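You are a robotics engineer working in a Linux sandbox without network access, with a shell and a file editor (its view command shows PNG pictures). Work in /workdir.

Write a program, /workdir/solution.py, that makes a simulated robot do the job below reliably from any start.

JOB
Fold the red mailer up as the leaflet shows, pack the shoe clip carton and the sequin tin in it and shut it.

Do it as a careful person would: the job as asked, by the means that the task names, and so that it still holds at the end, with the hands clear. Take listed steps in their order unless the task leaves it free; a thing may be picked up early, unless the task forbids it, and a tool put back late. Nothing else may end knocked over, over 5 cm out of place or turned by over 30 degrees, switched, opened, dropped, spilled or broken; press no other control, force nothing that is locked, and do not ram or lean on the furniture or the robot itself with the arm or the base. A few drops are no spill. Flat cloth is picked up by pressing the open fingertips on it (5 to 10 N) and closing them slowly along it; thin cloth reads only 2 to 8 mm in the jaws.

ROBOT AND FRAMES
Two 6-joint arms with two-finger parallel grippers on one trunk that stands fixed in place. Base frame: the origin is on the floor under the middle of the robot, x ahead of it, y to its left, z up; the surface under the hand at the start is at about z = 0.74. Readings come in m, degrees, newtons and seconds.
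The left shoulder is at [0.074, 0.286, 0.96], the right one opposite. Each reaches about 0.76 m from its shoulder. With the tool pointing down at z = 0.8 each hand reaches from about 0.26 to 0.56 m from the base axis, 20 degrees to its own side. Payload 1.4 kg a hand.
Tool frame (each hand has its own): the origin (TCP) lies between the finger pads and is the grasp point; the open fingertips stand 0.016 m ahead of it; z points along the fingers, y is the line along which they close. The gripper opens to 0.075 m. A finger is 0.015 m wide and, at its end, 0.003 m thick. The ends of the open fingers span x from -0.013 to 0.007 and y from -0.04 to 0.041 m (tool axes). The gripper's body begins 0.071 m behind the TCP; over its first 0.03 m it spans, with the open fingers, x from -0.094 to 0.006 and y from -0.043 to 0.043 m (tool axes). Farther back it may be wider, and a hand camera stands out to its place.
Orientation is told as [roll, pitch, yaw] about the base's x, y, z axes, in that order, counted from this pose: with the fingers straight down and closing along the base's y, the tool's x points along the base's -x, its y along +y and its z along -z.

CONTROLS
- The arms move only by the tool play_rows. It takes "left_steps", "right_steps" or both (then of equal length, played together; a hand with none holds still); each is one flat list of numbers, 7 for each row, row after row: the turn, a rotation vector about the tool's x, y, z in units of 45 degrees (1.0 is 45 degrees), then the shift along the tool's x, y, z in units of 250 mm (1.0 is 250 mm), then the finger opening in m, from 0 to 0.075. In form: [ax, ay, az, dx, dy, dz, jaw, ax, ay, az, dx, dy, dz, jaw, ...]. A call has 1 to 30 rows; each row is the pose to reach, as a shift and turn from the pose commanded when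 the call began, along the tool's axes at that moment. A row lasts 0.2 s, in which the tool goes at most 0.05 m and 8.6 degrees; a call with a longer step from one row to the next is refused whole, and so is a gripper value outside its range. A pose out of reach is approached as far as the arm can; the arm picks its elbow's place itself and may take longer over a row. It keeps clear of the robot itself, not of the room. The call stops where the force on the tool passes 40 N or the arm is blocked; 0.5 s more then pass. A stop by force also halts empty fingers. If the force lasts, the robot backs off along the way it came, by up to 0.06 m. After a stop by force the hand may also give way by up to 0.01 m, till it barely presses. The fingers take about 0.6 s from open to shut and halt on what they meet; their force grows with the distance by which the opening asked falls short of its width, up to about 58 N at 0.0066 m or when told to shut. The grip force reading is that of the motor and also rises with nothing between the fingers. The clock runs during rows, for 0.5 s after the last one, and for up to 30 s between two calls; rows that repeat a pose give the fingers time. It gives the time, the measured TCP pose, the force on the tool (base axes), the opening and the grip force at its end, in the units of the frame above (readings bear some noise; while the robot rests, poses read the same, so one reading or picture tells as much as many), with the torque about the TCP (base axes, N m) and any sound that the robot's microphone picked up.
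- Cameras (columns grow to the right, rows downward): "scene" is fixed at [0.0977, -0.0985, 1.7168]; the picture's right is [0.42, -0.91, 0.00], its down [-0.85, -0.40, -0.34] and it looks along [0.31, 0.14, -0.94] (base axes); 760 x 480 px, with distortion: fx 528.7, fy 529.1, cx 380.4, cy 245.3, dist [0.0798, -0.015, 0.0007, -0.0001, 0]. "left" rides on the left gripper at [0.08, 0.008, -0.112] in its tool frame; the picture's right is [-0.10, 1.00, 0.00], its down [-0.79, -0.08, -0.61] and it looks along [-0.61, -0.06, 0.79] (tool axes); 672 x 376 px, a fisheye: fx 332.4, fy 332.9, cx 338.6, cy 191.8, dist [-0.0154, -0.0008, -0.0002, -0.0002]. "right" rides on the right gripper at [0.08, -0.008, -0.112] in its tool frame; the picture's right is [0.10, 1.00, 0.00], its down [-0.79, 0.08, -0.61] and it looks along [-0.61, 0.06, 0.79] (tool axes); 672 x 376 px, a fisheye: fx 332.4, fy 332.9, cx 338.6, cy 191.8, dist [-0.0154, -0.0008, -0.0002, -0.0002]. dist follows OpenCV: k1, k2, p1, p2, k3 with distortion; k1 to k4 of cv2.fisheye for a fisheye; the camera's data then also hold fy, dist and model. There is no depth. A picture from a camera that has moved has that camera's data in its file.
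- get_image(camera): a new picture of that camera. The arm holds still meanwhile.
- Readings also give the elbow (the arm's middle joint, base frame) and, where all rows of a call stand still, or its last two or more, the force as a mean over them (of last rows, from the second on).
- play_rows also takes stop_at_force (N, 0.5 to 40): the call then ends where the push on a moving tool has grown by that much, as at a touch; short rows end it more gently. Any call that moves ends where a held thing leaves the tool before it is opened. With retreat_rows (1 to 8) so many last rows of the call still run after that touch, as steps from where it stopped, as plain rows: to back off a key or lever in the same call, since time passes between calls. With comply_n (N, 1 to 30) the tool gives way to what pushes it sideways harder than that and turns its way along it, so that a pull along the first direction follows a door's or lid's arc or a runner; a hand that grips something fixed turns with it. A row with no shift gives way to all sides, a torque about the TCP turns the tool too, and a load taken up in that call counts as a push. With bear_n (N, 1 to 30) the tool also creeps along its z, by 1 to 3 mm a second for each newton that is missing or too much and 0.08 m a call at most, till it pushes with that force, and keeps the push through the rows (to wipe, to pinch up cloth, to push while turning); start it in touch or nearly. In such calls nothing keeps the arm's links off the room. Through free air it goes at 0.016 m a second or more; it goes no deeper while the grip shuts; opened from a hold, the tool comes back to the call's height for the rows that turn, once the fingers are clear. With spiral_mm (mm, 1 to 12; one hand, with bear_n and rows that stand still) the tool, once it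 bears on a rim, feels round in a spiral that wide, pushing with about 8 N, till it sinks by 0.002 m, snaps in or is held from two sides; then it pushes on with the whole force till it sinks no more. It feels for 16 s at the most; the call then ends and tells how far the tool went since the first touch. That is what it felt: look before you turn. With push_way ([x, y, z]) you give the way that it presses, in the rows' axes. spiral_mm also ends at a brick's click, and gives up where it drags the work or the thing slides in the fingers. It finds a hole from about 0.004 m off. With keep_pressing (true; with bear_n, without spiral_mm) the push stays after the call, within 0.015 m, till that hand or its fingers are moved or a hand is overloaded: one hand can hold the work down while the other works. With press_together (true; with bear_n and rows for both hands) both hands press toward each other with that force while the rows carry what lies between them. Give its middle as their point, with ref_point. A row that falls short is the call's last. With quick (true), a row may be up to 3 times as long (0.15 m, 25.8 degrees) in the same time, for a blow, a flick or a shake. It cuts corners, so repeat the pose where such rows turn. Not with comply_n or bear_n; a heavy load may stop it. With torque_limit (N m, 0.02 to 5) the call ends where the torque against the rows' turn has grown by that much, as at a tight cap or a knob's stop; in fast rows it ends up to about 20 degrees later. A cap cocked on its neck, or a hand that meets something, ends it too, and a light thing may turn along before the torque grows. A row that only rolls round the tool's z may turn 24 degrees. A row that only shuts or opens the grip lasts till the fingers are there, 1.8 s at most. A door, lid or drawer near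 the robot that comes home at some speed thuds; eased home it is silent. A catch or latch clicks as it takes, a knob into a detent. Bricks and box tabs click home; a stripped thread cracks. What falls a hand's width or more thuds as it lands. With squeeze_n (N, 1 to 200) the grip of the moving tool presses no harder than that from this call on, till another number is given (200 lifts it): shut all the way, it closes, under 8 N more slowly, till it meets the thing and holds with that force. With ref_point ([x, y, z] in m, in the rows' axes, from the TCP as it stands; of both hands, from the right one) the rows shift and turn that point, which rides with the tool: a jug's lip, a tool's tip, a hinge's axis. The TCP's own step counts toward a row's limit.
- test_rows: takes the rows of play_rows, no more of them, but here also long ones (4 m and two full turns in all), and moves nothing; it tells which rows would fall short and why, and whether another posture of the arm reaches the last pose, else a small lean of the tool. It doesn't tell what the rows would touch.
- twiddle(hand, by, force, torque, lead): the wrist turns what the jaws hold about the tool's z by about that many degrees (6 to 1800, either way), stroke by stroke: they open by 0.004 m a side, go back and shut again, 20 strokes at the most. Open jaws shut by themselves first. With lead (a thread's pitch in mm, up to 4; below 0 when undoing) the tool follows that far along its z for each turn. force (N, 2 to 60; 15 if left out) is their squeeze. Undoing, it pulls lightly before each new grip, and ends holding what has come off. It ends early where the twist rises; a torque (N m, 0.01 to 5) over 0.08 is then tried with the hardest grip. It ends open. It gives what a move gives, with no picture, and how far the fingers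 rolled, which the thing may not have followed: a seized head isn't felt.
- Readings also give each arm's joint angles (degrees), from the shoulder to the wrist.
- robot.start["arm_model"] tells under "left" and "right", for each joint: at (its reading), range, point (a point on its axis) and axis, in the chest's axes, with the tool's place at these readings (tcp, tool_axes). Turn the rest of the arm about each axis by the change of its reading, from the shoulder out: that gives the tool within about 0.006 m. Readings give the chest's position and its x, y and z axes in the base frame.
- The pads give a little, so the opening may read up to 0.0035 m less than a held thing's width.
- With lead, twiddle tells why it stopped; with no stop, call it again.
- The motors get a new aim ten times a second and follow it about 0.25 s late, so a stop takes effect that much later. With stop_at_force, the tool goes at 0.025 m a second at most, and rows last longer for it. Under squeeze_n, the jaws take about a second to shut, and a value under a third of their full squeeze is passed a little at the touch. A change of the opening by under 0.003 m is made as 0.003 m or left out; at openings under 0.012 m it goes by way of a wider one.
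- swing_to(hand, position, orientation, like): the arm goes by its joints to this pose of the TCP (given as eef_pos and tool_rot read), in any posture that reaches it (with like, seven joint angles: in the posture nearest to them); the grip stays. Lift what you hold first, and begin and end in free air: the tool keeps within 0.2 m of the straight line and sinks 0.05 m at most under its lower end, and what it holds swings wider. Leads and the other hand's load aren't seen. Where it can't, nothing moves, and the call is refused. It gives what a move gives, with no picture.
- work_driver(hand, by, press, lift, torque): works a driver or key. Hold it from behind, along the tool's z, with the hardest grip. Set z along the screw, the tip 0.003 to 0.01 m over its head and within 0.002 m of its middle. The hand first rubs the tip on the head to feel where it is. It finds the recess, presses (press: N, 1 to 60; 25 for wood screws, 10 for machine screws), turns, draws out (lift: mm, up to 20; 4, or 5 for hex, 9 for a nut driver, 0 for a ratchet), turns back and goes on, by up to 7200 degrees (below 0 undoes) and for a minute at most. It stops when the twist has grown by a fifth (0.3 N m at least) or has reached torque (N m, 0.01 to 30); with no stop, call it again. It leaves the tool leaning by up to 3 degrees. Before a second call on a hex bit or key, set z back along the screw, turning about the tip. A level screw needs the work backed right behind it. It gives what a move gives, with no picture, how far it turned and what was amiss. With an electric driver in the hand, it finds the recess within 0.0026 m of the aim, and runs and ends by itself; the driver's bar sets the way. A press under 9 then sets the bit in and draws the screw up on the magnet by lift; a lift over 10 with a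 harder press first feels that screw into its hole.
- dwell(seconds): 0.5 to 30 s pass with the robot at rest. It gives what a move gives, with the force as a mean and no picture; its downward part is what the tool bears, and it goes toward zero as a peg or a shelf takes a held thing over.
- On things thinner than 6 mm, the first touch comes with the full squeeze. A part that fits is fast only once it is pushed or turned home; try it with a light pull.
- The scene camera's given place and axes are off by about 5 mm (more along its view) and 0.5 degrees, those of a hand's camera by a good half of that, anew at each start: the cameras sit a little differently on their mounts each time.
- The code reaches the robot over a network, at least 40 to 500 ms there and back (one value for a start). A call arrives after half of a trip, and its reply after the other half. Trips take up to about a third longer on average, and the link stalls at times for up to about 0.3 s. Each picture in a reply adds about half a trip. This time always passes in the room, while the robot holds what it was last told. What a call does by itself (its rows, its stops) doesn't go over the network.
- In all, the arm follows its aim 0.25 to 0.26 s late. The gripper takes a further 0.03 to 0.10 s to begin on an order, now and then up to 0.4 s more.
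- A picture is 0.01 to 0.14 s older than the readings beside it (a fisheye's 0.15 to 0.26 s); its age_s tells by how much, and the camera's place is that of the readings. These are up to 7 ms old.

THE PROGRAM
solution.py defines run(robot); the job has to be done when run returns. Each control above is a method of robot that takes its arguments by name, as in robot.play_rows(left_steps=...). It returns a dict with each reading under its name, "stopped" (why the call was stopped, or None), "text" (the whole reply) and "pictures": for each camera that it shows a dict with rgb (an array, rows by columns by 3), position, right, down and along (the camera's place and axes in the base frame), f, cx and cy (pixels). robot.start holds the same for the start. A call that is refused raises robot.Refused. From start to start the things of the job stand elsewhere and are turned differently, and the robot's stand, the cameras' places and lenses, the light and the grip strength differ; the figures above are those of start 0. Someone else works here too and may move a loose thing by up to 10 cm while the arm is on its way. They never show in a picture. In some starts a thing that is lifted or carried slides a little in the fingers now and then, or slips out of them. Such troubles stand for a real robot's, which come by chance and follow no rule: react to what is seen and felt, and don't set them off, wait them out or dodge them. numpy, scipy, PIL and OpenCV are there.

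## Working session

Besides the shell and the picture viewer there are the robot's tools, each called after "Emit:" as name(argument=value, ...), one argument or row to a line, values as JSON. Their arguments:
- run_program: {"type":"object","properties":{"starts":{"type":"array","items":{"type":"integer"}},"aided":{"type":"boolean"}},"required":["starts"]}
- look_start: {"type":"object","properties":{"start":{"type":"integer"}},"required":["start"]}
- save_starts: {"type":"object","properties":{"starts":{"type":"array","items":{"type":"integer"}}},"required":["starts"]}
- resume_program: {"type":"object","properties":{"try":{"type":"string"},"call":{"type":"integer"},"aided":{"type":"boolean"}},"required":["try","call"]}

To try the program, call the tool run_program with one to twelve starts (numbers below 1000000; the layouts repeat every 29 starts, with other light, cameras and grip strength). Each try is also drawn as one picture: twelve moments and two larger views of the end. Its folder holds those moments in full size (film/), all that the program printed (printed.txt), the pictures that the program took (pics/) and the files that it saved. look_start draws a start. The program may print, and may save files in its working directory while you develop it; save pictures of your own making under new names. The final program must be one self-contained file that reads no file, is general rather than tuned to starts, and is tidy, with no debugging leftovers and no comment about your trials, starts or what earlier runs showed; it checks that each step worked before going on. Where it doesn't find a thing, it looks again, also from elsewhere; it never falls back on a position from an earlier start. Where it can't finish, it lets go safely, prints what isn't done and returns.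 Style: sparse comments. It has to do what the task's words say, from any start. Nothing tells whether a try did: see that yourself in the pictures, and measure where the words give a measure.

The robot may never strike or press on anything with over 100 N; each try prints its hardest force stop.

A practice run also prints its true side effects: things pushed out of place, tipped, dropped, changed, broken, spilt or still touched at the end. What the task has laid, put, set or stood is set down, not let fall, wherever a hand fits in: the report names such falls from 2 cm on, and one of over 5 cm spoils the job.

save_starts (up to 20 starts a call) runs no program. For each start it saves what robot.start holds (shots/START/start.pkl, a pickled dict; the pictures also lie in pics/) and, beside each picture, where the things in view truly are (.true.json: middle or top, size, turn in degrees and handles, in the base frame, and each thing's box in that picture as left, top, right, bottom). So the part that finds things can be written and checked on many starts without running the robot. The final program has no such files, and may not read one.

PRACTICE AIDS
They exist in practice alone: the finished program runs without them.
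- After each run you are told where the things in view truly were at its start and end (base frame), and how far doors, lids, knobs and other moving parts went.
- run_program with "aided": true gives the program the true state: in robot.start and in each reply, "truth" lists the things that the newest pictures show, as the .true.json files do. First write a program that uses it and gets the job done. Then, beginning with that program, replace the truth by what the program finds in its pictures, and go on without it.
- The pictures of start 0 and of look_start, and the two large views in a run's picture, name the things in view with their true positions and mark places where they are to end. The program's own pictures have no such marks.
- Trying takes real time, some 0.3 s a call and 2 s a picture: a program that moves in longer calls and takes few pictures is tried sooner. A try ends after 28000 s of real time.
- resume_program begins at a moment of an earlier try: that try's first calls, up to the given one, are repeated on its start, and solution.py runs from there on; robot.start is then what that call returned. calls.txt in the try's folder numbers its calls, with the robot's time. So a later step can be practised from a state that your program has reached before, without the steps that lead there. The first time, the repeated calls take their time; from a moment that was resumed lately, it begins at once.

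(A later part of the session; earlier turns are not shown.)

Emit:
run_program(
  starts=[12,21,0,26,7,16,1,2],
  aided=true,
)

```text
start 12: the program ran to its end; ended at 1375 s after 719 calls; force stops 0; side effects: mailer right side is still touched; mailer right inner is still touched; picture: runs/089_start12/film.png
truly, at the start (base frame, m): red mailer middle [0.479, -0.153, 0.741], turned -113.0 degrees; shoe clip carton middle [0.482, -0.505, 0.748], turned -138.0 degrees; red mailer inside top [0.483, -0.155, 0.743], turned -113.0 degrees; sequin tin middle [0.446, 0.175, 0.748], turned -97.0 degrees; red mailer right inner wall middle [0.408, -0.322, 0.741], turned to -0.0 degrees (shut 90.0, open 0.0); red mailer right wall top middle [0.421, -0.292, 0.741], turned to -0.0 degrees (shut 90.0, open 0.0); red mailer right front ear middle [0.364, -0.221, 0.741], turned to -0.0 degrees (shut 90.0, open 0.0); red mailer right outer wall middle [0.433, -0.262, 0.741], turned to -0.0 degrees (shut 90.0, open 0.0); napkin middle [0.691, 0.461, 0.756], its own corners [[0.827, 0.459, 0.741], [0.727, 0.419, 0.742], [0.601, 0.522, 0.741], [0.707, 0.583, 0.741]], 31% lying open
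truly, at the end (base frame, m): red mailer middle [0.38, -0.184, 0.884], turned -77.0 degrees; shoe clip carton middle [0.411, -0.427, 0.748], turned 39.0 degrees; red mailer inside top [0.384, -0.183, 0.885], turned -77.0 degrees; sequin tin middle [0.407, 0.385, 0.748], turned -68.0 degrees; red mailer right front ear middle [0.378, -0.278, 0.884], turned to 89.5 degrees (shut 90.0, open 0.0); red mailer right inner wall middle [0.406, -0.268, 0.884], turned to 111.5 degrees (shut 90.0, open 0.0); red mailer right outer wall middle [0.407, -0.273, 0.879], turned to 90.0 degrees (shut 90.0, open 0.0); red mailer right wall top middle [0.415, -0.279, 0.908], turned to 68.5 degrees (shut 90.0, open 0.0); red mailer front wall middle [0.34, -0.208, 0.92], turned to 89.3 degrees (shut 90.0, open 0.0); red mailer right lid wing middle [0.481, -0.291, 0.937], turned to 0.1 degrees (shut 90.0, open 0.0); red mailer back wall middle [0.437, -0.178, 0.901], turned to 88.9 degrees (shut 90.0, open 0.0); red mailer lid middle [0.461, -0.201, 0.973], turned to -0.2 degrees (shut 90.0, open 0.0); red mailer left inner wall middle [0.372, -0.12, 0.943], turned to 106.8 degrees (shut 90.0, open 0.0); red mailer left wall top middle [0.379, -0.125, 0.97], turned to 72.2 degrees (shut 90.0, open 0.0); red mailer left outer wall middle [0.37, -0.113, 0.943], turned to 89.8 degrees (shut 90.0, open 0.0); red mailer tuck flap middle [0.484, -0.224, 1.041], turned to -0.6 degrees (shut 90.0, open 0.0)
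truly, parts that move: red mailer right inner wall turns from 90 (shut) to 0 (open) degrees: -0 at the start, -0.1 to 111.8 on the way, 111.5 at the end; red mailer right wall top turns from 90 (shut) to 0 (open) degrees: -0 at the start, -2.2 to 93.8 on the way, 68.5 at the end; red mailer right front ear turns from 90 (shut) to 0 (open) degrees: -0 at the start, -23.2 to 159.9 on the way, 89.5 at the end; red mailer right outer wall turns from 90 (shut) to 0 (open) degrees: -0 at the start, -0.2 to 90.4 on the way, 90 at the end; red mailer front wall turns from 90 (shut) to 0 (open) degrees: 0 at the start, 0 to 144.6 on the way, 89.3 at the end; red mailer right back ear turns from 90 (shut) to 0 (open) degrees: 0 at the start, -1.1 to 143 on the way, 89.5 at the end; red mailer back wall turns from 90 (shut) to 0 (open) degrees: -0 at the start, -0.1 to 141.8 on the way, 88.9 at the end; red mailer left front ear turns from 90 (shut) to 0 (open) degrees: -0 at the start, -19.9 to 158.2 on the way, 89.4 at the end
FAILED folding the side walls it did not work in 4 tries
719 [89 89 0 -1 89 89 90 72 107 -1 90 90 90 68 112 0]

start 21: the program ran to its end; ended at 907 s after 514 calls; force stops 0; side effects: none; picture: runs/089_start21/film.png
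truly, at the start (base frame, m): red mailer middle [0.487, 0.084, 0.741], turned -110.0 degrees; shoe clip carton middle [0.501, -0.304, 0.748], turned -144.0 degrees; red mailer inside top [0.491, 0.083, 0.743], turned -110.0 degrees; sequin tin middle [0.552, 0.377, 0.748], turned -61.0 degrees; red mailer right inner wall middle [0.423, -0.087, 0.741], turned to -0.0 degrees (shut 90.0, open 0.0); red mailer right front ear middle [0.375, 0.012, 0.741], turned to -0.0 degrees (shut 90.0, open 0.0); red mailer right wall top middle [0.435, -0.057, 0.741], turned to -0.0 degrees (shut 90.0, open 0.0); red mailer right outer wall middle [0.446, -0.026, 0.741], turned to -0.0 degrees (shut 90.0, open 0.0); red mailer right back ear middle [0.524, -0.044, 0.741], turned to 0.0 degrees (shut 90.0, open 0.0); red mailer front wall middle [0.412, 0.113, 0.741], turned to 0.0 degrees (shut 90.0, open 0.0); red mailer back wall middle [0.563, 0.056, 0.741], turned to -0.0 degrees (shut 90.0, open 0.0); red mailer right lid wing middle [0.603, -0.064, 0.741], turned to 0.0 degrees (shut 90.0, open 0.0); red mailer left front ear middle [0.451, 0.213, 0.741], turned to -0.0 degrees (shut 90.0, open 0.0); red mailer lid middle [0.638, 0.028, 0.741], turned to -0.0 degrees (shut 90.0, open 0.0); red mailer left outer wall middle [0.529, 0.195, 0.741], turned to -0.0 degrees (shut 90.0, open 0.0); red mailer left back ear middle [0.6, 0.157, 0.741], turned to 0.0 degrees (shut 90.0, open 0.0)
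truly, at the end (base frame, m): red mailer middle [0.442, -0.001, 0.741], turned -94.0 degrees; shoe clip carton middle [0.407, -0.383, 0.748], turned -140.0 degrees; red mailer inside top [0.446, -0.001, 0.743], turned -94.0 degrees; sequin tin middle [0.411, 0.389, 0.748], turned -60.0 degrees; red mailer right inner wall middle [0.428, -0.183, 0.742], turned to -0.1 degrees (shut 90.0, open 0.0); red mailer left wall top middle [0.452, 0.124, 0.791], turned to 39.8 degrees (shut 90.0, open 0.0); red mailer right wall top middle [0.431, -0.151, 0.742], turned to 0.1 degrees (shut 90.0, open 0.0); red mailer right lid wing middle [0.508, -0.105, 0.848], turned to 0.0 degrees (shut 90.0, open 0.0); red mailer left inner wall middle [0.45, 0.097, 0.804], turned to 68.3 degrees (shut 90.0, open 0.0); red mailer right outer wall middle [0.433, -0.119, 0.742], turned to 0.5 degrees (shut 90.0, open 0.0); red mailer right front ear middle [0.403, -0.085, 0.772], turned to 85.9 degrees (shut 90.0, open 0.0); red mailer left outer wall middle [0.45, 0.106, 0.765], turned to 51.0 degrees (shut 90.0, open 0.0); red mailer left front ear middle [0.416, 0.087, 0.772], turned to 87.2 degrees (shut 90.0, open 0.0); red mailer right back ear middle [0.471, -0.091, 0.773], turned to 81.9 degrees (shut 90.0, open 0.0); red mailer left lid wing middle [0.523, 0.092, 0.848], turned to -0.7 degrees (shut 90.0, open 0.0); red mailer left back ear middle [0.484, 0.085, 0.773], turned to 80.0 degrees (shut 90.0, open 0.0)
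truly, parts that move: red mailer right inner wall turns from 90 (shut) to 0 (open) degrees: -0 at the start, -0.1 to -0 on the way, -0.1 at the end; red mailer right front ear turns from 90 (shut) to 0 (open) degrees: -0 at the start, -23.1 to 154.3 on the way, 85.9 at the end; red mailer right wall top turns from 90 (shut) to 0 (open) degrees: -0 at the start, -0 to 0.3 on the way, 0.1 at the end; red mailer right outer wall turns from 90 (shut) to 0 (open) degrees: -0 at the start, -0 to 1.2 on the way, 0.5 at the end; red mailer right back ear turns from 90 (shut) to 0 (open) degrees: 0 at the start, -1.1 to 145.9 on the way, 81.9 at the end; red mailer front wall turns from 90 (shut) to 0 (open) degrees: 0 at the start, 0 to 144.5 on the way, 82.9 at the end; red mailer back wall turns from 90 (shut) to 0 (open) degrees: -0 at the start, -0.1 to 141.2 on the way, 78.6 at the end; red mailer right lid wing turns from 90 (shut) to 0 (open) degrees: 0 at the start, 0 to 0 on the way, 0 at the end
FAILED folding the side walls it did not work in 4 tries
514 [83 79 0 -1 87 80 51 40 68 -1 86 82 0 0 0 0]

start 0: the program ran to its end; ended at 1348 s after 728 calls; force stops 0; side effects: none; picture: runs/089_start0/film.png
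truly, at the start (base frame, m): red mailer middle [0.334, -0.085, 0.741], turned -80.0 degrees; shoe clip carton middle [0.344, -0.351, 0.748], turned 165.0 degrees; red mailer inside top [0.337, -0.085, 0.743], turned -80.0 degrees; sequin tin middle [0.37, 0.195, 0.748], turned -64.0 degrees; red mailer left wall top middle [0.307, 0.063, 0.741], turned to -0.0 degrees (shut 90.0, open 0.0); red mailer left outer wall middle [0.313, 0.031, 0.741], turned to -0.0 degrees (shut 90.0, open 0.0); red mailer left front ear middle [0.237, 0.007, 0.741], turned to -0.0 degrees (shut 90.0, open 0.0); red mailer left inner wall middle [0.302, 0.095, 0.741], turned to -0.0 degrees (shut 90.0, open 0.0); red mailer left back ear middle [0.393, 0.034, 0.741], turned to 0.0 degrees (shut 90.0, open 0.0); red mailer right front ear middle [0.274, -0.205, 0.741], turned to -0.0 degrees (shut 90.0, open 0.0); red mailer right wall top middle [0.36, -0.234, 0.741], turned to -0.0 degrees (shut 90.0, open 0.0); red mailer right inner wall middle [0.365, -0.266, 0.741], turned to -0.0 degrees (shut 90.0, open 0.0); red mailer front wall middle [0.254, -0.099, 0.741], turned to 0.0 degrees (shut 90.0, open 0.0); red mailer right outer wall middle [0.354, -0.202, 0.741], turned to -0.0 degrees (shut 90.0, open 0.0); red mailer back wall middle [0.413, -0.071, 0.741], turned to -0.0 degrees (shut 90.0, open 0.0); red mailer right back ear middle [0.43, -0.178, 0.741], turned to 0.0 degrees (shut 90.0, open 0.0)
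truly, at the end (base frame, m): red mailer left wall top middle [0.367, 0.078, 0.801], turned to 78.7 degrees (shut 90.0, open 0.0); red mailer left outer wall middle [0.366, 0.081, 0.771], turned to 89.6 degrees (shut 90.0, open 0.0); red mailer right wall top middle [0.441, -0.076, 0.801], turned to 81.8 degrees (shut 90.0, open 0.0); red mailer left inner wall middle [0.369, 0.074, 0.773], turned to 100.5 degrees (shut 90.0, open 0.0); red mailer right outer wall middle [0.442, -0.079, 0.771], turned to 89.6 degrees (shut 90.0, open 0.0); red mailer right inner wall middle [0.439, -0.072, 0.773], turned to 97.5 degrees (shut 90.0, open 0.0); red mailer front wall middle [0.357, -0.022, 0.771], turned to 89.2 degrees (shut 90.0, open 0.0); red mailer back wall middle [0.45, 0.023, 0.771], turned to 91.2 degrees (shut 90.0, open 0.0); red mailer tuck flap middle [0.36, -0.02, 0.77], turned to 88.1 degrees (shut 90.0, open 0.0); red mailer lid middle [0.404, 0.001, 0.798], turned to 91.5 degrees (shut 90.0, open 0.0); napkin middle [0.591, 0.511, 0.756], its own corners [[0.727, 0.509, 0.741], [0.627, 0.469, 0.742], [0.501, 0.572, 0.741], [0.607, 0.633, 0.741]], 31% lying open; mailer leaflet middle [0.759, -0.036, 0.873], turned -95.0 degrees
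truly, parts that move: red mailer left wall top turns from 90 (shut) to 0 (open) degrees: -0 at the start, -0 to 80.7 on the way, 78.7 at the end; red mailer left outer wall turns from 90 (shut) to 0 (open) degrees: -0 at the start, -0.3 to 92.7 on the way, 89.6 at the end; red mailer left front ear turns from 90 (shut) to 0 (open) degrees: -0 at the start, -19.7 to 157.5 on the way, 89.4 at the end; red mailer left inner wall turns from 90 (shut) to 0 (open) degrees: -0 at the start, -0.2 to 111.2 on the way, 100.5 at the end; red mailer left back ear turns from 90 (shut) to 0 (open) degrees: 0 at the start, -17.6 to 144.7 on the way, 89.5 at the end; red mailer right front ear turns from 90 (shut) to 0 (open) degrees: -0 at the start, -22.6 to 153.1 on the way, 89.4 at the end; red mailer right wall top turns from 90 (shut) to 0 (open) degrees: -0 at the start, -2.2 to 98.2 on the way, 81.8 at the end; red mailer right inner wall turns from 90 (shut) to 0 (open) degrees: -0 at the start, -0.2 to 111 on the way, 97.5 at the end
728 [89 91 92 88 89 90 90 79 100 96 89 90 90 82 98 96]

start 26: the program ran to its end; ended at 948 s after 448 calls; force stops 0; side effects: none; picture: runs/089_start26/film.png
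truly, at the start (base frame, m): red mailer middle [0.452, -0.048, 0.741], turned -59.0 degrees; shoe clip carton middle [0.51, -0.447, 0.748], turned -150.0 degrees; red mailer inside top [0.455, -0.046, 0.743], turned -59.0 degrees; sequin tin middle [0.477, 0.259, 0.748], turned -126.0 degrees; red mailer left inner wall middle [0.358, 0.109, 0.741], turned to -0.0 degrees (shut 90.0, open 0.0); red mailer left wall top middle [0.375, 0.081, 0.741], turned to -0.0 degrees (shut 90.0, open 0.0); red mailer left outer wall middle [0.391, 0.053, 0.741], turned to -0.0 degrees (shut 90.0, open 0.0); red mailer right front ear middle [0.438, -0.182, 0.741], turned to -0.0 degrees (shut 90.0, open 0.0); red mailer left front ear middle [0.328, 0.003, 0.741], turned to -0.0 degrees (shut 90.0, open 0.0); red mailer front wall middle [0.382, -0.09, 0.741], turned to 0.0 degrees (shut 90.0, open 0.0); red mailer left back ear middle [0.465, 0.085, 0.741], turned to 0.0 degrees (shut 90.0, open 0.0); red mailer right outer wall middle [0.512, -0.15, 0.741], turned to -0.0 degrees (shut 90.0, open 0.0); red mailer right wall top middle [0.529, -0.178, 0.741], turned to -0.0 degrees (shut 90.0, open 0.0); red mailer right inner wall middle [0.545, -0.206, 0.741], turned to -0.0 degrees (shut 90.0, open 0.0); red mailer left lid wing middle [0.539, 0.118, 0.741], turned to 0.0 degrees (shut 90.0, open 0.0); red mailer back wall middle [0.521, -0.007, 0.741], turned to -0.0 degrees (shut 90.0, open 0.0)
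truly, at the end (base frame, m): red mailer middle [0.451, -0.016, 0.741], turned -93.0 degrees; shoe clip carton middle [0.407, -0.387, 0.748], turned -140.0 degrees; red mailer inside top [0.455, -0.016, 0.743], turned -93.0 degrees; sequin tin middle [0.404, 0.388, 0.748], turned -96.0 degrees; red mailer right inner wall middle [0.442, -0.198, 0.742], turned to -0.1 degrees (shut 90.0, open 0.0); red mailer right wall top middle [0.443, -0.166, 0.742], turned to 0.1 degrees (shut 90.0, open 0.0); red mailer right lid wing middle [0.496, -0.116, 0.851], turned to -0.1 degrees (shut 90.0, open 0.0); red mailer right outer wall middle [0.445, -0.133, 0.742], turned to 0.3 degrees (shut 90.0, open 0.0); red mailer right front ear middle [0.414, -0.1, 0.772], turned to 87.8 degrees (shut 90.0, open 0.0); red mailer right back ear middle [0.475, -0.106, 0.769], turned to 80.4 degrees (shut 90.0, open 0.0); red mailer left lid wing middle [0.505, 0.08, 0.851], turned to 0.5 degrees (shut 90.0, open 0.0); red mailer left wall top middle [0.455, 0.069, 0.801], turned to 78.3 degrees (shut 90.0, open 0.0); red mailer left front ear middle [0.422, 0.071, 0.772], turned to 89.7 degrees (shut 90.0, open 0.0); red mailer left outer wall middle [0.455, 0.073, 0.771], turned to 89.6 degrees (shut 90.0, open 0.0); red mailer left inner wall middle [0.455, 0.066, 0.773], turned to 100.8 degrees (shut 90.0, open 0.0); red mailer lid middle [0.501, -0.018, 0.85], turned to -0.7 degrees (shut 90.0, open 0.0)
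truly, parts that move: red mailer left inner wall turns from 90 (shut) to 0 (open) degrees: -0 at the start, -0 to 111.2 on the way, 100.8 at the end; red mailer left wall top turns from 90 (shut) to 0 (open) degrees: -0 at the start, -0 to 78.7 on the way, 78.3 at the end; red mailer left outer wall turns from 90 (shut) to 0 (open) degrees: -0 at the start, -0.3 to 92.7 on the way, 89.6 at the end; red mailer right front ear turns from 90 (shut) to 0 (open) degrees: -0 at the start, -23.8 to 156 on the way, 87.8 at the end; red mailer left front ear turns from 90 (shut) to 0 (open) degrees: -0 at the start, -20 to 155.8 on the way, 89.7 at the end; red mailer front wall turns from 90 (shut) to 0 (open) degrees: 0 at the start, 0 to 144.6 on the way, 82.2 at the end; red mailer left back ear turns from 90 (shut) to 0 (open) degrees: 0 at the start, -18.4 to 140.2 on the way, 89.5 at the end; red mailer right outer wall turns from 90 (shut) to 0 (open) degrees: -0 at the start, -0 to 1.3 on the way, 0.3 at the end
FAILED folding the side walls it did not work in 4 tries
448 [82 91 -1 -1 90 90 90 78 101 0 88 80 0 0 0 0]

start 7: the program ran to its end; ended at 1448 s after 733 calls; force stops 0; side effects: none; picture: runs/089_start7/film.png
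truly, at the start (base frame, m): red mailer middle [0.392, 0.059, 0.741], turned -91.0 degrees; shoe clip carton middle [0.505, -0.282, 0.748], turned -129.0 degrees; red mailer inside top [0.396, 0.059, 0.743], turned -91.0 degrees; sequin tin middle [0.476, 0.313, 0.748], turned -119.0 degrees; red mailer left inner wall middle [0.394, 0.242, 0.741], turned to -0.0 degrees (shut 90.0, open 0.0); red mailer left wall top middle [0.394, 0.21, 0.741], turned to -0.0 degrees (shut 90.0, open 0.0); red mailer right inner wall middle [0.39, -0.123, 0.741], turned to -0.0 degrees (shut 90.0, open 0.0); red mailer left front ear middle [0.314, 0.168, 0.741], turned to -0.0 degrees (shut 90.0, open 0.0); red mailer left outer wall middle [0.393, 0.177, 0.741], turned to -0.0 degrees (shut 90.0, open 0.0); napkin middle [0.69, 0.611, 0.756], its own corners [[0.826, 0.61, 0.741], [0.727, 0.57, 0.742], [0.6, 0.672, 0.741], [0.706, 0.733, 0.741]], 31% lying open; red mailer right wall top middle [0.391, -0.091, 0.741], turned to -0.0 degrees (shut 90.0, open 0.0)
truly, at the end (base frame, m): red mailer left wall top middle [0.367, 0.082, 0.801], turned to 78.8 degrees (shut 90.0, open 0.0); red mailer right wall top middle [0.44, -0.072, 0.801], turned to 80.7 degrees (shut 90.0, open 0.0); red mailer left outer wall middle [0.366, 0.085, 0.771], turned to 89.6 degrees (shut 90.0, open 0.0); red mailer left inner wall middle [0.369, 0.079, 0.773], turned to 100.4 degrees (shut 90.0, open 0.0); red mailer right outer wall middle [0.441, -0.074, 0.771], turned to 89.6 degrees (shut 90.0, open 0.0); red mailer right inner wall middle [0.438, -0.068, 0.773], turned to 98.5 degrees (shut 90.0, open 0.0); red mailer front wall middle [0.357, -0.017, 0.771], turned to 89.2 degrees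 (shut 90.0, open 0.0); red mailer tuck flap middle [0.359, -0.015, 0.77], turned to 88.1 degrees (shut 90.0, open 0.0); red mailer back wall middle [0.449, 0.027, 0.771], turned to 91.2 degrees (shut 90.0, open 0.0); red mailer lid middle [0.404, 0.006, 0.798], turned to 91.5 degrees (shut 90.0, open 0.0)
truly, parts that move: red mailer left inner wall turns from 90 (shut) to 0 (open) degrees: -0 at the start, -0 to 111.8 on the way, 100.4 at the end; red mailer left wall top turns from 90 (shut) to 0 (open) degrees: -0 at the start, -0.5 to 80.8 on the way, 78.8 at the end; red mailer right inner wall turns from 90 (shut) to 0 (open) degrees: -0 at the start, -0.1 to 108.7 on the way, 98.5 at the end; red mailer left front ear turns from 90 (shut) to 0 (open) degrees: -0 at the start, -20.1 to 156.2 on the way, 89.4 at the end; red mailer left outer wall turns from 90 (shut) to 0 (open) degrees: -0 at the start, -0.2 to 92.4 on the way, 89.6 at the end; red mailer right wall top turns from 90 (shut) to 0 (open) degrees: -0 at the start, -0 to 98.1 on the way, 80.7 at the end; red mailer left back ear turns from 90 (shut) to 0 (open) degrees: 0 at the start, -17.9 to 142 on the way, 89.4 at the end; red mailer front wall turns from 90 (shut) to 0 (open) degrees: 0 at the start, 0 to 144.7 on the way, 89.2 at the end
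733 [89 91 92 88 89 89 90 79 100 98 89 89 90 81 98 98]

start 16: the program ran to its end; ended at 897 s after 475 calls; force stops 0; side effects: none; picture: runs/089_start16/film.png
truly, at the start (base frame, m): red mailer middle [0.361, 0.074, 0.741], turned -59.0 degrees; shoe clip carton middle [0.434, -0.329, 0.748], turned 158.0 degrees; red mailer inside top [0.364, 0.076, 0.743], turned -59.0 degrees; sequin tin middle [0.464, 0.335, 0.748], turned -70.0 degrees; red mailer left back ear middle [0.374, 0.207, 0.741], turned to 0.0 degrees (shut 90.0, open 0.0); red mailer left lid wing middle [0.448, 0.24, 0.741], turned to 0.0 degrees (shut 90.0, open 0.0); red mailer left wall top middle [0.283, 0.203, 0.741], turned to -0.0 degrees (shut 90.0, open 0.0); red mailer left outer wall middle [0.3, 0.175, 0.741], turned to -0.0 degrees (shut 90.0, open 0.0); red mailer left inner wall middle [0.267, 0.231, 0.741], turned to -0.0 degrees (shut 90.0, open 0.0); red mailer back wall middle [0.43, 0.115, 0.741], turned to -0.0 degrees (shut 90.0, open 0.0); red mailer lid middle [0.498, 0.156, 0.741], turned to -0.0 degrees (shut 90.0, open 0.0); red mailer left front ear middle [0.237, 0.125, 0.741], turned to -0.0 degrees (shut 90.0, open 0.0); red mailer tuck flap middle [0.563, 0.194, 0.741], turned to -0.0 degrees (shut 90.0, open 0.0); red mailer front wall middle [0.291, 0.032, 0.741], turned to 0.0 degrees (shut 90.0, open 0.0); red mailer right back ear middle [0.484, 0.022, 0.741], turned to 0.0 degrees (shut 90.0, open 0.0); red mailer right lid wing middle [0.549, 0.071, 0.741], turned to 0.0 degrees (shut 90.0, open 0.0)
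truly, at the end (base frame, m): red mailer middle [0.447, -0.004, 0.742], turned -96.0 degrees; shoe clip carton middle [0.406, -0.388, 0.748], turned -140.0 degrees; red mailer inside top [0.451, -0.004, 0.743], turned -96.0 degrees; sequin tin middle [0.406, 0.387, 0.748], turned -40.0 degrees; red mailer right inner wall middle [0.428, -0.186, 0.742], turned to -0.0 degrees (shut 90.0, open 0.0); red mailer right wall top middle [0.432, -0.154, 0.742], turned to 0.1 degrees (shut 90.0, open 0.0); red mailer right lid wing middle [0.487, -0.107, 0.851], turned to -0.4 degrees (shut 90.0, open 0.0); red mailer right outer wall middle [0.435, -0.121, 0.742], turned to 0.4 degrees (shut 90.0, open 0.0); red mailer right front ear middle [0.409, -0.087, 0.77], turned to 85.9 degrees (shut 90.0, open 0.0); red mailer right back ear middle [0.467, -0.095, 0.769], turned to 80.5 degrees (shut 90.0, open 0.0); red mailer left wall top middle [0.456, 0.081, 0.8], turned to 94.9 degrees (shut 90.0, open 0.0); red mailer left lid wing middle [0.507, 0.089, 0.851], turned to 0.8 degrees (shut 90.0, open 0.0); red mailer left outer wall middle [0.457, 0.084, 0.771], turned to 89.6 degrees (shut 90.0, open 0.0); red mailer left inner wall middle [0.456, 0.077, 0.771], turned to 84.4 degrees (shut 90.0, open 0.0); red mailer lid middle [0.497, -0.009, 0.85], turned to -1.1 degrees (shut 90.0, open 0.0); red mailer tuck flap middle [0.497, -0.009, 0.926], turned to -0.9 degrees (shut 90.0, open 0.0)
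truly, parts that move: red mailer left back ear turns from 90 (shut) to 0 (open) degrees: 0 at the start, -18.5 to 141.3 on the way, 89.4 at the end; red mailer left lid wing turns from 90 (shut) to 0 (open) degrees: 0 at the start, -10.8 to 37.8 on the way, 0.8 at the end; red mailer left wall top turns from 90 (shut) to 0 (open) degrees: -0 at the start, -0.7 to 95.1 on the way, 94.9 at the end; red mailer left outer wall turns from 90 (shut) to 0 (open) degrees: -0 at the start, -0.3 to 92.7 on the way, 89.6 at the end; red mailer left inner wall turns from 90 (shut) to 0 (open) degrees: -0 at the start, -0 to 111.3 on the way, 84.4 at the end; red mailer back wall turns from 90 (shut) to 0 (open) degrees: -0 at the start, -0.1 to 141 on the way, 91.3 at the end; red mailer lid turns from 90 (shut) to 0 (open) degrees: -0 at the start, -1.6 to 7 on the way, -1.1 at the end; red mailer left front ear turns from 90 (shut) to 0 (open) degrees: -0 at the start, -20.3 to 156.3 on the way, 89.4 at the end
FAILED folding the side walls it did not work in 4 tries
475 [88 91 -1 -1 89 89 90 95 84 1 86 80 0 0 0 0]

start 1: the program ran to its end; ended at 1530 s after 781 calls; force stops 1, the hardest at 40 N; side effects: none; picture: runs/089_start1/film.png
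truly, at the start (base frame, m): red mailer middle [0.305, 0.02, 0.741], turned -104.0 degrees; shoe clip carton middle [0.412, -0.326, 0.748], turned 68.0 degrees; red mailer inside top [0.309, 0.019, 0.743], turned -104.0 degrees; sequin tin middle [0.393, 0.295, 0.748], turned -112.0 degrees; red mailer right back ear middle [0.357, -0.103, 0.741], turned to 0.0 degrees (shut 90.0, open 0.0); red mailer right outer wall middle [0.277, -0.094, 0.741], turned to -0.0 degrees (shut 90.0, open 0.0); red mailer right wall top middle [0.269, -0.126, 0.741], turned to -0.0 degrees (shut 90.0, open 0.0); red mailer right inner wall middle [0.261, -0.157, 0.741], turned to -0.0 degrees (shut 90.0, open 0.0); red mailer right lid wing middle [0.437, -0.114, 0.741], turned to 0.0 degrees (shut 90.0, open 0.0); red mailer right front ear middle [0.202, -0.065, 0.741], turned to -0.0 degrees (shut 90.0, open 0.0); red mailer back wall middle [0.384, 0.001, 0.741], turned to -0.0 degrees (shut 90.0, open 0.0); red mailer lid middle [0.461, -0.018, 0.741], turned to -0.0 degrees (shut 90.0, open 0.0); red mailer front wall middle [0.227, 0.039, 0.741], turned to 0.0 degrees (shut 90.0, open 0.0); red mailer tuck flap middle [0.534, -0.036, 0.741], turned to -0.0 degrees (shut 90.0, open 0.0); red mailer left back ear middle [0.408, 0.106, 0.741], turned to 0.0 degrees (shut 90.0, open 0.0); red mailer left outer wall middle [0.333, 0.135, 0.741], turned to -0.0 degrees (shut 90.0, open 0.0)
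truly, at the end (base frame, m): red mailer left wall top middle [0.374, 0.074, 0.801], turned to 76.7 degrees (shut 90.0, open 0.0); red mailer right wall top middle [0.447, -0.08, 0.801], turned to 79.7 degrees (shut 90.0, open 0.0); red mailer left outer wall middle [0.372, 0.077, 0.771], turned to 89.7 degrees (shut 90.0, open 0.0); red mailer left inner wall middle [0.375, 0.07, 0.773], turned to 102.4 degrees (shut 90.0, open 0.0); red mailer right outer wall middle [0.448, -0.083, 0.771], turned to 89.6 degrees (shut 90.0, open 0.0); red mailer right inner wall middle [0.445, -0.077, 0.773], turned to 99.5 degrees (shut 90.0, open 0.0); red mailer front wall middle [0.363, -0.025, 0.771], turned to 89.2 degrees (shut 90.0, open 0.0); red mailer tuck flap middle [0.366, -0.024, 0.77], turned to 88.0 degrees (shut 90.0, open 0.0); red mailer back wall middle [0.456, 0.019, 0.771], turned to 91.2 degrees (shut 90.0, open 0.0); red mailer lid middle [0.411, -0.003, 0.798], turned to 91.5 degrees (shut 90.0, open 0.0); laundry tub middle [0.62, -0.592, 0.785], turned 0.0 degrees; blue t-shirt middle [0.629, -0.595, 0.776], its own corners (two of the hem, then the upper outer ends) [[0.625, -0.516, 0.745], [0.633, -0.588, 0.745], [0.531, -0.644, 0.745], [0.706, -0.54, 0.745]], the middle of its top edge [0.606, -0.679, 0.749], 20% lying open; napkin middle [0.591, 0.611, 0.756], its own corners [[0.727, 0.609, 0.741], [0.627, 0.569, 0.742], [0.501, 0.672, 0.741], [0.607, 0.733, 0.741]], 31% lying open
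truly, parts that move: red mailer right back ear turns from 90 (shut) to 0 (open) degrees: 0 at the start, -1.1 to 143.4 on the way, 89.4 at the end; red mailer right outer wall turns from 90 (shut) to 0 (open) degrees: -0 at the start, -0.2 to 90.4 on the way, 89.6 at the end; red mailer right wall top turns from 90 (shut) to 0 (open) degrees: -0 at the start, -0 to 98.2 on the way, 79.7 at the end; red mailer right inner wall turns from 90 (shut) to 0 (open) degrees: -0 at the start, -0.1 to 111.6 on the way, 99.5 at the end; red mailer right lid wing turns from 90 (shut) to 0 (open) degrees: 0 at the start, -0.2 to 172 on the way, 99.3 at the end; red mailer right front ear turns from 90 (shut) to 0 (open) degrees: -0 at the start, -24.1 to 157.3 on the way, 89.5 at the end; red mailer back wall turns from 90 (shut) to 0 (open) degrees: -0 at the start, -0.1 to 140.8 on the way, 91.2 at the end; red mailer lid turns from 90 (shut) to 0 (open) degrees: -0 at the start, -33.2 to 91.5 on the way, 91.5 at the end
781 [89 91 92 88 90 90 90 77 102 99 90 89 90 80 100 99]

start 2: the program ran to its end; ended at 1354 s after 748 calls; force stops 0; side effects: none; picture: runs/089_start2/film.png
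truly, at the start (base frame, m): red mailer middle [0.435, -0.092, 0.741], turned -101.0 degrees; shoe clip carton middle [0.517, -0.404, 0.748], turned -3.0 degrees; red mailer inside top [0.439, -0.093, 0.743], turned -101.0 degrees; sequin tin middle [0.481, 0.206, 0.748], turned -104.0 degrees; red mailer right inner wall middle [0.399, -0.271, 0.741], turned to -0.0 degrees (shut 90.0, open 0.0); red mailer right wall top middle [0.406, -0.24, 0.741], turned to -0.0 degrees (shut 90.0, open 0.0); red mailer left inner wall middle [0.471, 0.087, 0.741], turned to -0.0 degrees (shut 90.0, open 0.0); napkin middle [0.691, 0.461, 0.756], its own corners [[0.827, 0.459, 0.741], [0.727, 0.419, 0.742], [0.601, 0.522, 0.741], [0.707, 0.583, 0.741]], 31% lying open; red mailer right outer wall middle [0.412, -0.207, 0.741], turned to -0.0 degrees (shut 90.0, open 0.0)
truly, at the end (base frame, m): red mailer left wall top middle [0.37, 0.074, 0.801], turned to 77.0 degrees (shut 90.0, open 0.0); red mailer right front ear middle [0.414, -0.093, 0.77], turned to 89.4 degrees (shut 90.0, open 0.0); red mailer right wall top middle [0.441, -0.081, 0.801], turned to 86.8 degrees (shut 90.0, open 0.0); red mailer left outer wall middle [0.368, 0.077, 0.771], turned to 89.7 degrees (shut 90.0, open 0.0); red mailer right outer wall middle [0.442, -0.084, 0.771], turned to 89.5 degrees (shut 90.0, open 0.0); red mailer left inner wall middle [0.371, 0.07, 0.773], turned to 102.1 degrees (shut 90.0, open 0.0); red mailer right inner wall middle [0.439, -0.078, 0.772], turned to 92.5 degrees (shut 90.0, open 0.0); red mailer front wall middle [0.358, -0.025, 0.771], turned to 89.2 degrees (shut 90.0, open 0.0); red mailer tuck flap middle [0.361, -0.024, 0.77], turned to 88.1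 degrees (shut 90.0, open 0.0); red mailer lid middle [0.405, -0.003, 0.798], turned to 91.5 degrees (shut 90.0, open 0.0); red mailer back wall middle [0.451, 0.018, 0.771], turned to 91.2 degrees (shut 90.0, open 0.0); napkin middle [0.691, 0.461, 0.756], its own corners [[0.827, 0.459, 0.741], [0.727, 0.419, 0.742], [0.601, 0.522, 0.741], [0.707, 0.583, 0.741]], 31% lying open
truly, parts that move: red mailer right inner wall turns from 90 (shut) to 0 (open) degrees: -0 at the start, -0.1 to 109.8 on the way, 92.5 at the end; red mailer right wall top turns from 90 (shut) to 0 (open) degrees: -0 at the start, -0 to 98.2 on the way, 86.8 at the end; red mailer left inner wall turns from 90 (shut) to 0 (open) degrees: -0 at the start, -0 to 113.5 on the way, 102.1 at the end; red mailer right outer wall turns from 90 (shut) to 0 (open) degrees: -0 at the start, -0.3 to 90.4 on the way, 89.5 at the end; red mailer right front ear turns from 90 (shut) to 0 (open) degrees: -0 at the start, -23.3 to 160.8 on the way, 89.4 at the end; red mailer right back ear turns from 90 (shut) to 0 (open) degrees: 0 at the start, -1.1 to 139.9 on the way, 89.4 at the end; red mailer front wall turns from 90 (shut) to 0 (open) degrees: 0 at the start, 0 to 144.6 on the way, 89.2 at the end; red mailer left front ear turns from 90 (shut) to 0 (open) degrees: -0 at the start, -19.7 to 161.3 on the way, 89.5 at the end
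748 [89 91 92 88 90 90 90 77 102 96 89 89 90 87 92 96]
```

View /workdir/runs/089_start0/film.png

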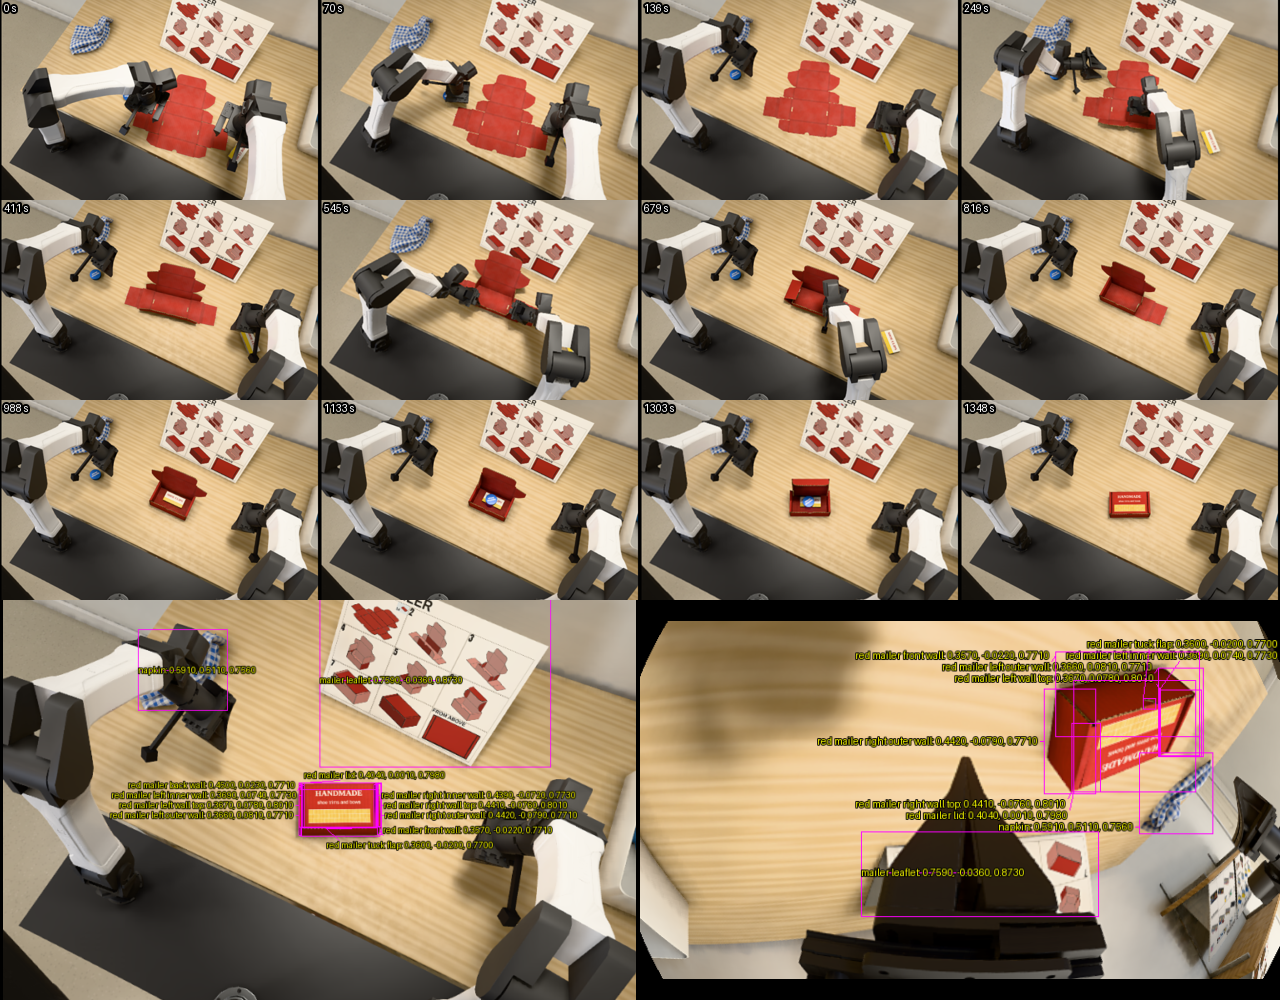

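```bash
cd /workdir; for s in 12 21 0 26 7 16 1 2; do echo "--- $s"; grep -E "DEMAND|Backing|WRONG|NOFIT|FAILED|^==|MISS|stop" runs/089_start$s/log.txt | cut -c1-150 | grep -v "^== #0"; done
```

```text
--- 12
== #109 t180 raising the front and back walls
#122 prise l[-67 40 52]e[1 -3 3] MISS4 | fr16 
== #251 t456 turning the ears in
== #328 t619 folding the side walls
#386 pinch_side l[-18 82 7]e[-1 2 -3] | lt67 li113 stopped in row 3 (left hand): the held thing left the tool; the commanded pose is now the measured 
#391 lock_side see0.85 t1  off[-5.2  5.7  0.6] lbe+5 lo-10 lt+38 li+31 rbe-8 WRONG |  
#417 pinch_side l[-14 82 12]e[-2 3 -4] | lt78 li102 stopped in row 3 (left hand): the held thing left the tool; the commanded pose is now the measured
#528 DEMAND pinch_side: the inner wall does not go home 
Backing off: the inner wall does not go home.
#553 pinch_side r[-14 82 21]e[1 1 1] w18.6 | rt78 ri101 stopped in row 4 (right hand): the held thing left the tool; the commanded pose is now the mea
#553 DEMAND pinch_side: the inner wall does not go home 
Backing off: the inner wall does not go home.
#562 inspect see0.00 t4 NOFIT off[ 46.8 241.3 -16.8] lt+8 rbe-8 ro-38 rt-36 ri-52 WRONG |  
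#580 inspect see0.00 t3 NOFIT off[ 53. 227. -13.] lt+10 rbe-8 WRONG |  
#598 inspect see0.00 t2 NOFIT off[ 54. 226. -13.] lt+12 rbe-8 WRONG |  
#616 inspect see0.00 t2 NOFIT off[ 54. 224. -13.] lt+12 rbe-8 WRONG |  
#634 inspect see0.00 t3 NOFIT off[ 51. 225. -13.] lt+13 rbe-8 WRONG |  
#634 DEMAND repeat: it did not work in 4 tries 
Backing off: it did not work in 4 tries.
#641 inspect see0.00 t3 NOFIT off[-5.2  5.3  0.2] lt+13 rbe-8 WRONG |  
#659 inspect see0.00 t2 NOFIT off[ 53. 227. -13.] lt+13 rbe-8 WRONG |  
#676 inspect see0.00 t3 NOFIT off[ 52. 226. -13.] lt+13 rbe-8 rt+5 ri-5 WRONG |  
#694 inspect see0.00 t3 NOFIT off[ 50. 226. -13.] lt+13 rbe-8 rt+6 ri-6 WRONG |  
#712 inspect see0.00 t2 NOFIT off[ 52. 226. -13.] lt+13 rbe-8 rt+7 ri-6 WRONG |  
#712 DEMAND repeat: it did not work in 4 tries 
Backing off: it did not work in 4 tries.
#719 inspect see0.00 t3 NOFIT off[-5.2  5.3  0.2] lt+13 rbe-8 rt+7 ri-7 WRONG |  
#719 DEMAND repeat: it did not work in 4 tries 
FAILED it did not work in 4 tries
== #719 t1374 end [380 -184 13] [89 89 0 -1 89 89 90 72 107 -1 90 90 90 68 112 0]
--- 21
== #108 t162 raising the front and back walls
== #247 t425 turning the ears in
== #321 t579 folding the side walls
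#379 pinch_side l[-11 82 21]e[-4 1 -4] |  stopped in row 3 (left hand): the held thing left the tool; the commanded pose is now the measured one
#385 lock_side see0.89 t1  off[-3.1 -4.8  0.6] lbe+7 lo-33 lt+39 li+32 rbe-10 WRONG |  
#408 pinch_side l[-18 83 17]e[1 1 1] | lo90 lt66 li114 stopped in row 4 (left hand): the held thing left the tool; the commanded pose is now the measu
#416 lock_side see0.86 t1  off[-3.5 -5.8  1.1] lbe+4 lo-7 lt+29 li+19 rbe-8 WRONG |  
#423 inspect see0.89 t1  off[-3.5 -5.6  0.8] lbe+10 lt+30 li+24 WRONG |  
#482 inspect see0.94 t2  off[-3.8 -5.6  0.7] lbe+10 lt+31 li+25 WRONG |  
#502 pinch_side l[-16 82 19]e[-4 3 -5] | lt72 li109 stopped in row 3 (left hand): the held thing left the tool; the commanded pose is now the measured
#507 lock_side see0.96 t1  off[-3.8 -5.2  0.2] lbe+4 lo-12 lt+5 li-10 rbe-7 WRONG |  
#514 inspect see0.93 t2  off[-3.3 -4.9  0. ] lbe+10 lt+29 li+23 WRONG |  
#514 DEMAND repeat: it did not work in 4 tries 
FAILED it did not work in 4 tries
== #514 t907 end [442 -1 -4] [83 79 0 -1 87 80 51 40 68 -1 86 82 0 0 0 0]
--- 0
== #89 t136 raising the front and back walls
== #227 t411 turning the ears in
== #303 t568 folding the side walls
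#355 pinch_side l[-17 79 25]e[-1 3 -3] | lt72 li108 stopped in row 3 (left hand): the held thing left the tool; the commanded pose is now the measured
#362 lock_side see0.96 t1  off[ 5.7  0.3 -0.4] lbe+5 lo-10 rbe-12 WRONG |  
#369 inspect see0.90 t1  off[ 5.6  0.1 -0.4] lbe+9 lt+22 li+26 rbe+9 WRONG |  
#387 pinch_side l[-17 84 18]e[-2 1 -3] | lt72 li108 stopped in row 3 (left hand): the held thing left the tool; the commanded pose is now the measured
#480 pinch_side r[-16 84 23]e[-1 2 -3] | rt81 ri99 heard: click stopped in row 3 (right hand): the held thing left the tool; the commanded pose is now
== #500 t927 packing the carton and the tin
== #560 t1026 bending the wings and the tuck flap
== #702 t1303 shutting the lid
== #728 t1347 end [404 1 26] [89 91 92 88 89 90 90 79 100 96 89 90 90 82 98 96]
--- 26
== #89 t160 raising the front and back walls
== #227 t465 turning the ears in
#263 inspect see0.91 t2  off[-0.2  1.8 -0.3] fr+25 lfe-4 WRONG |  
== #298 t637 folding the side walls
#448 DEMAND repeat: it did not work in 4 tries 
FAILED it did not work in 4 tries
== #448 t946 end [451 -16 -3] [82 91 -1 -1 90 90 90 78 101 0 88 80 0 0 0 0]
--- 7
== #108 t182 raising the front and back walls
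== #245 t469 turning the ears in
#323 inspect see0.97 t2  off[ 3.3 -4.2 -0.5] fr+21 rfe-7 WRONG |  
== #323 t641 folding the side walls
#375 roll_side l[-24 79 21]e[-1 0 -2] | lo90 lt71 li104 stopped in row 4 (left hand): the held thing left the tool; the commanded pose is now the meas
#380 pinch_side l[-18 81 8]e[-2 3 -4] | lt77 li103 stopped in row 3 (left hand): the held thing left the tool; the commanded pose is now the measured 
#471 pinch_side r[-13 82 20]e[1 2 -1] | rt70 ri109 box[430 57 -1 0] stopped in row 4 (right hand): the held thing left the tool; the commanded pose is
#472 pinch_side r[-11 84 22]e[-2 0 -2] | ro90 rt72 stopped in row 2 (right hand): the held thing left the tool; the commanded pose is now the measured
== #497 t984 packing the carton and the tin
== #560 t1097 bending the wings and the tuck flap
== #705 t1397 shutting the lid
== #733 t1446 end [403 5 25] [89 91 92 88 89 89 90 79 100 98 89 89 90 81 98 98]
--- 16
== #90 t142 raising the front and back walls
== #242 t442 turning the ears in
== #316 t601 folding the side walls
#370 pinch_side l[-13 81 22]e[1 1 -1] | lo90 lt70 li109 rbe90 box[431 -5 2 0] stopped in row 4 (left hand): the held thing left the tool; the commande
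#379 lock_side see0.89 t1  off[ 4.5 -3.2 -0.8] lbe+5 lo-6 lt+23 li+23 rbe-10 WRONG |  
#386 inspect see0.91 t2  off[ 4.3 -3.7 -0.9] lbe+10 lt+26 li+28 rbe+8 WRONG |  
#405 pinch_side l[-17 82 20]e[-2 3 -4] | lt74 li106 stopped in row 3 (left hand): the held thing left the tool; the commanded pose is now the measured
#475 DEMAND repeat: it did not work in 4 tries 
FAILED it did not work in 4 tries
== #475 t896 end [447 -4 -6] [88 91 -1 -1 89 89 90 95 84 1 86 80 0 0 0 0]
--- 1
== #89 t148 raising the front and back walls
#118 lift_front r[-18 47 64]e[2 1 1] | fr108 box[390 -3 14 0] stopped in row 2 (left hand): the force on the tool passed its limit at 40 N (the readin
#118 DEMAND lift_front: a move was cut short n row 2 (left hand): the force on the tool passed its limit at 40 N (the readings are from after the stop
Backing off: a move was cut short.
== #244 t459 turning the ears in
== #319 t627 folding the side walls
#496 pinch_side r[-22 83 26]e[1 1 -1] | rt69 ri111 box[429 46 -2 0] stopped in row 4 (right hand): the held thing left the tool; the commanded pose is
#531 pinch_side r[-22 80 20]e[-2 4 -4] | rt81 ri100 heard: click  stopped in row 3 (right hand): the held thing left the tool; the commanded pose is n
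== #550 t1075 packing the carton and the tin
== #611 t1183 bending the wings and the tuck flap
== #754 t1480 shutting the lid
== #781 t1529 end [410 -3 25] [89 91 92 88 90 90 90 77 102 99 90 89 90 80 100 99]
--- 2
== #93 t136 raising the front and back walls
#104 prise l[-67 40 52]e[0 0 2] MISS4 | fr16 
== #227 t393 turning the ears in
== #303 t548 folding the side walls
#360 pinch_side l[-18 80 7]e[-1 3 -3] | lt66 li114 stopped in row 3 (left hand): the held thing left the tool; the commanded pose is now the measured 
#365 lock_side see0.86 t1  off[-1.7  1.5 -0.4] lbe+5 lo-14 lt+37 li+31 rbe-10 WRONG |  
#372 inspect see0.89 t1  off[-1.4  1.9 -0.5] lbe+11 lt+27 li+24 rbe+8 WRONG |  
#385 roll_side l[-24 77 27]e[-1 0 -2] | lfe89 lt60 li99 stopped in row 4 (left hand): the held thing left the tool; the commanded pose is now the meas
#391 pinch_side l[-18 81 11]e[-2 2 -4] | lt77 li103 stopped in row 3 (left hand): the held thing left the tool; the commanded pose is now the measured
#477 DEMAND pinch_side: the inner wall does not go home 
Backing off: the inner wall does not go home.
== #522 t943 packing the carton and the tin
== #582 t1040 bending the wings and the tuck flap
== #722 t1311 shutting the lid
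== #748 t1354 end [405 -4 25] [89 91 92 88 90 90 90 77 102 96 89 89 90 87 92 96]
```

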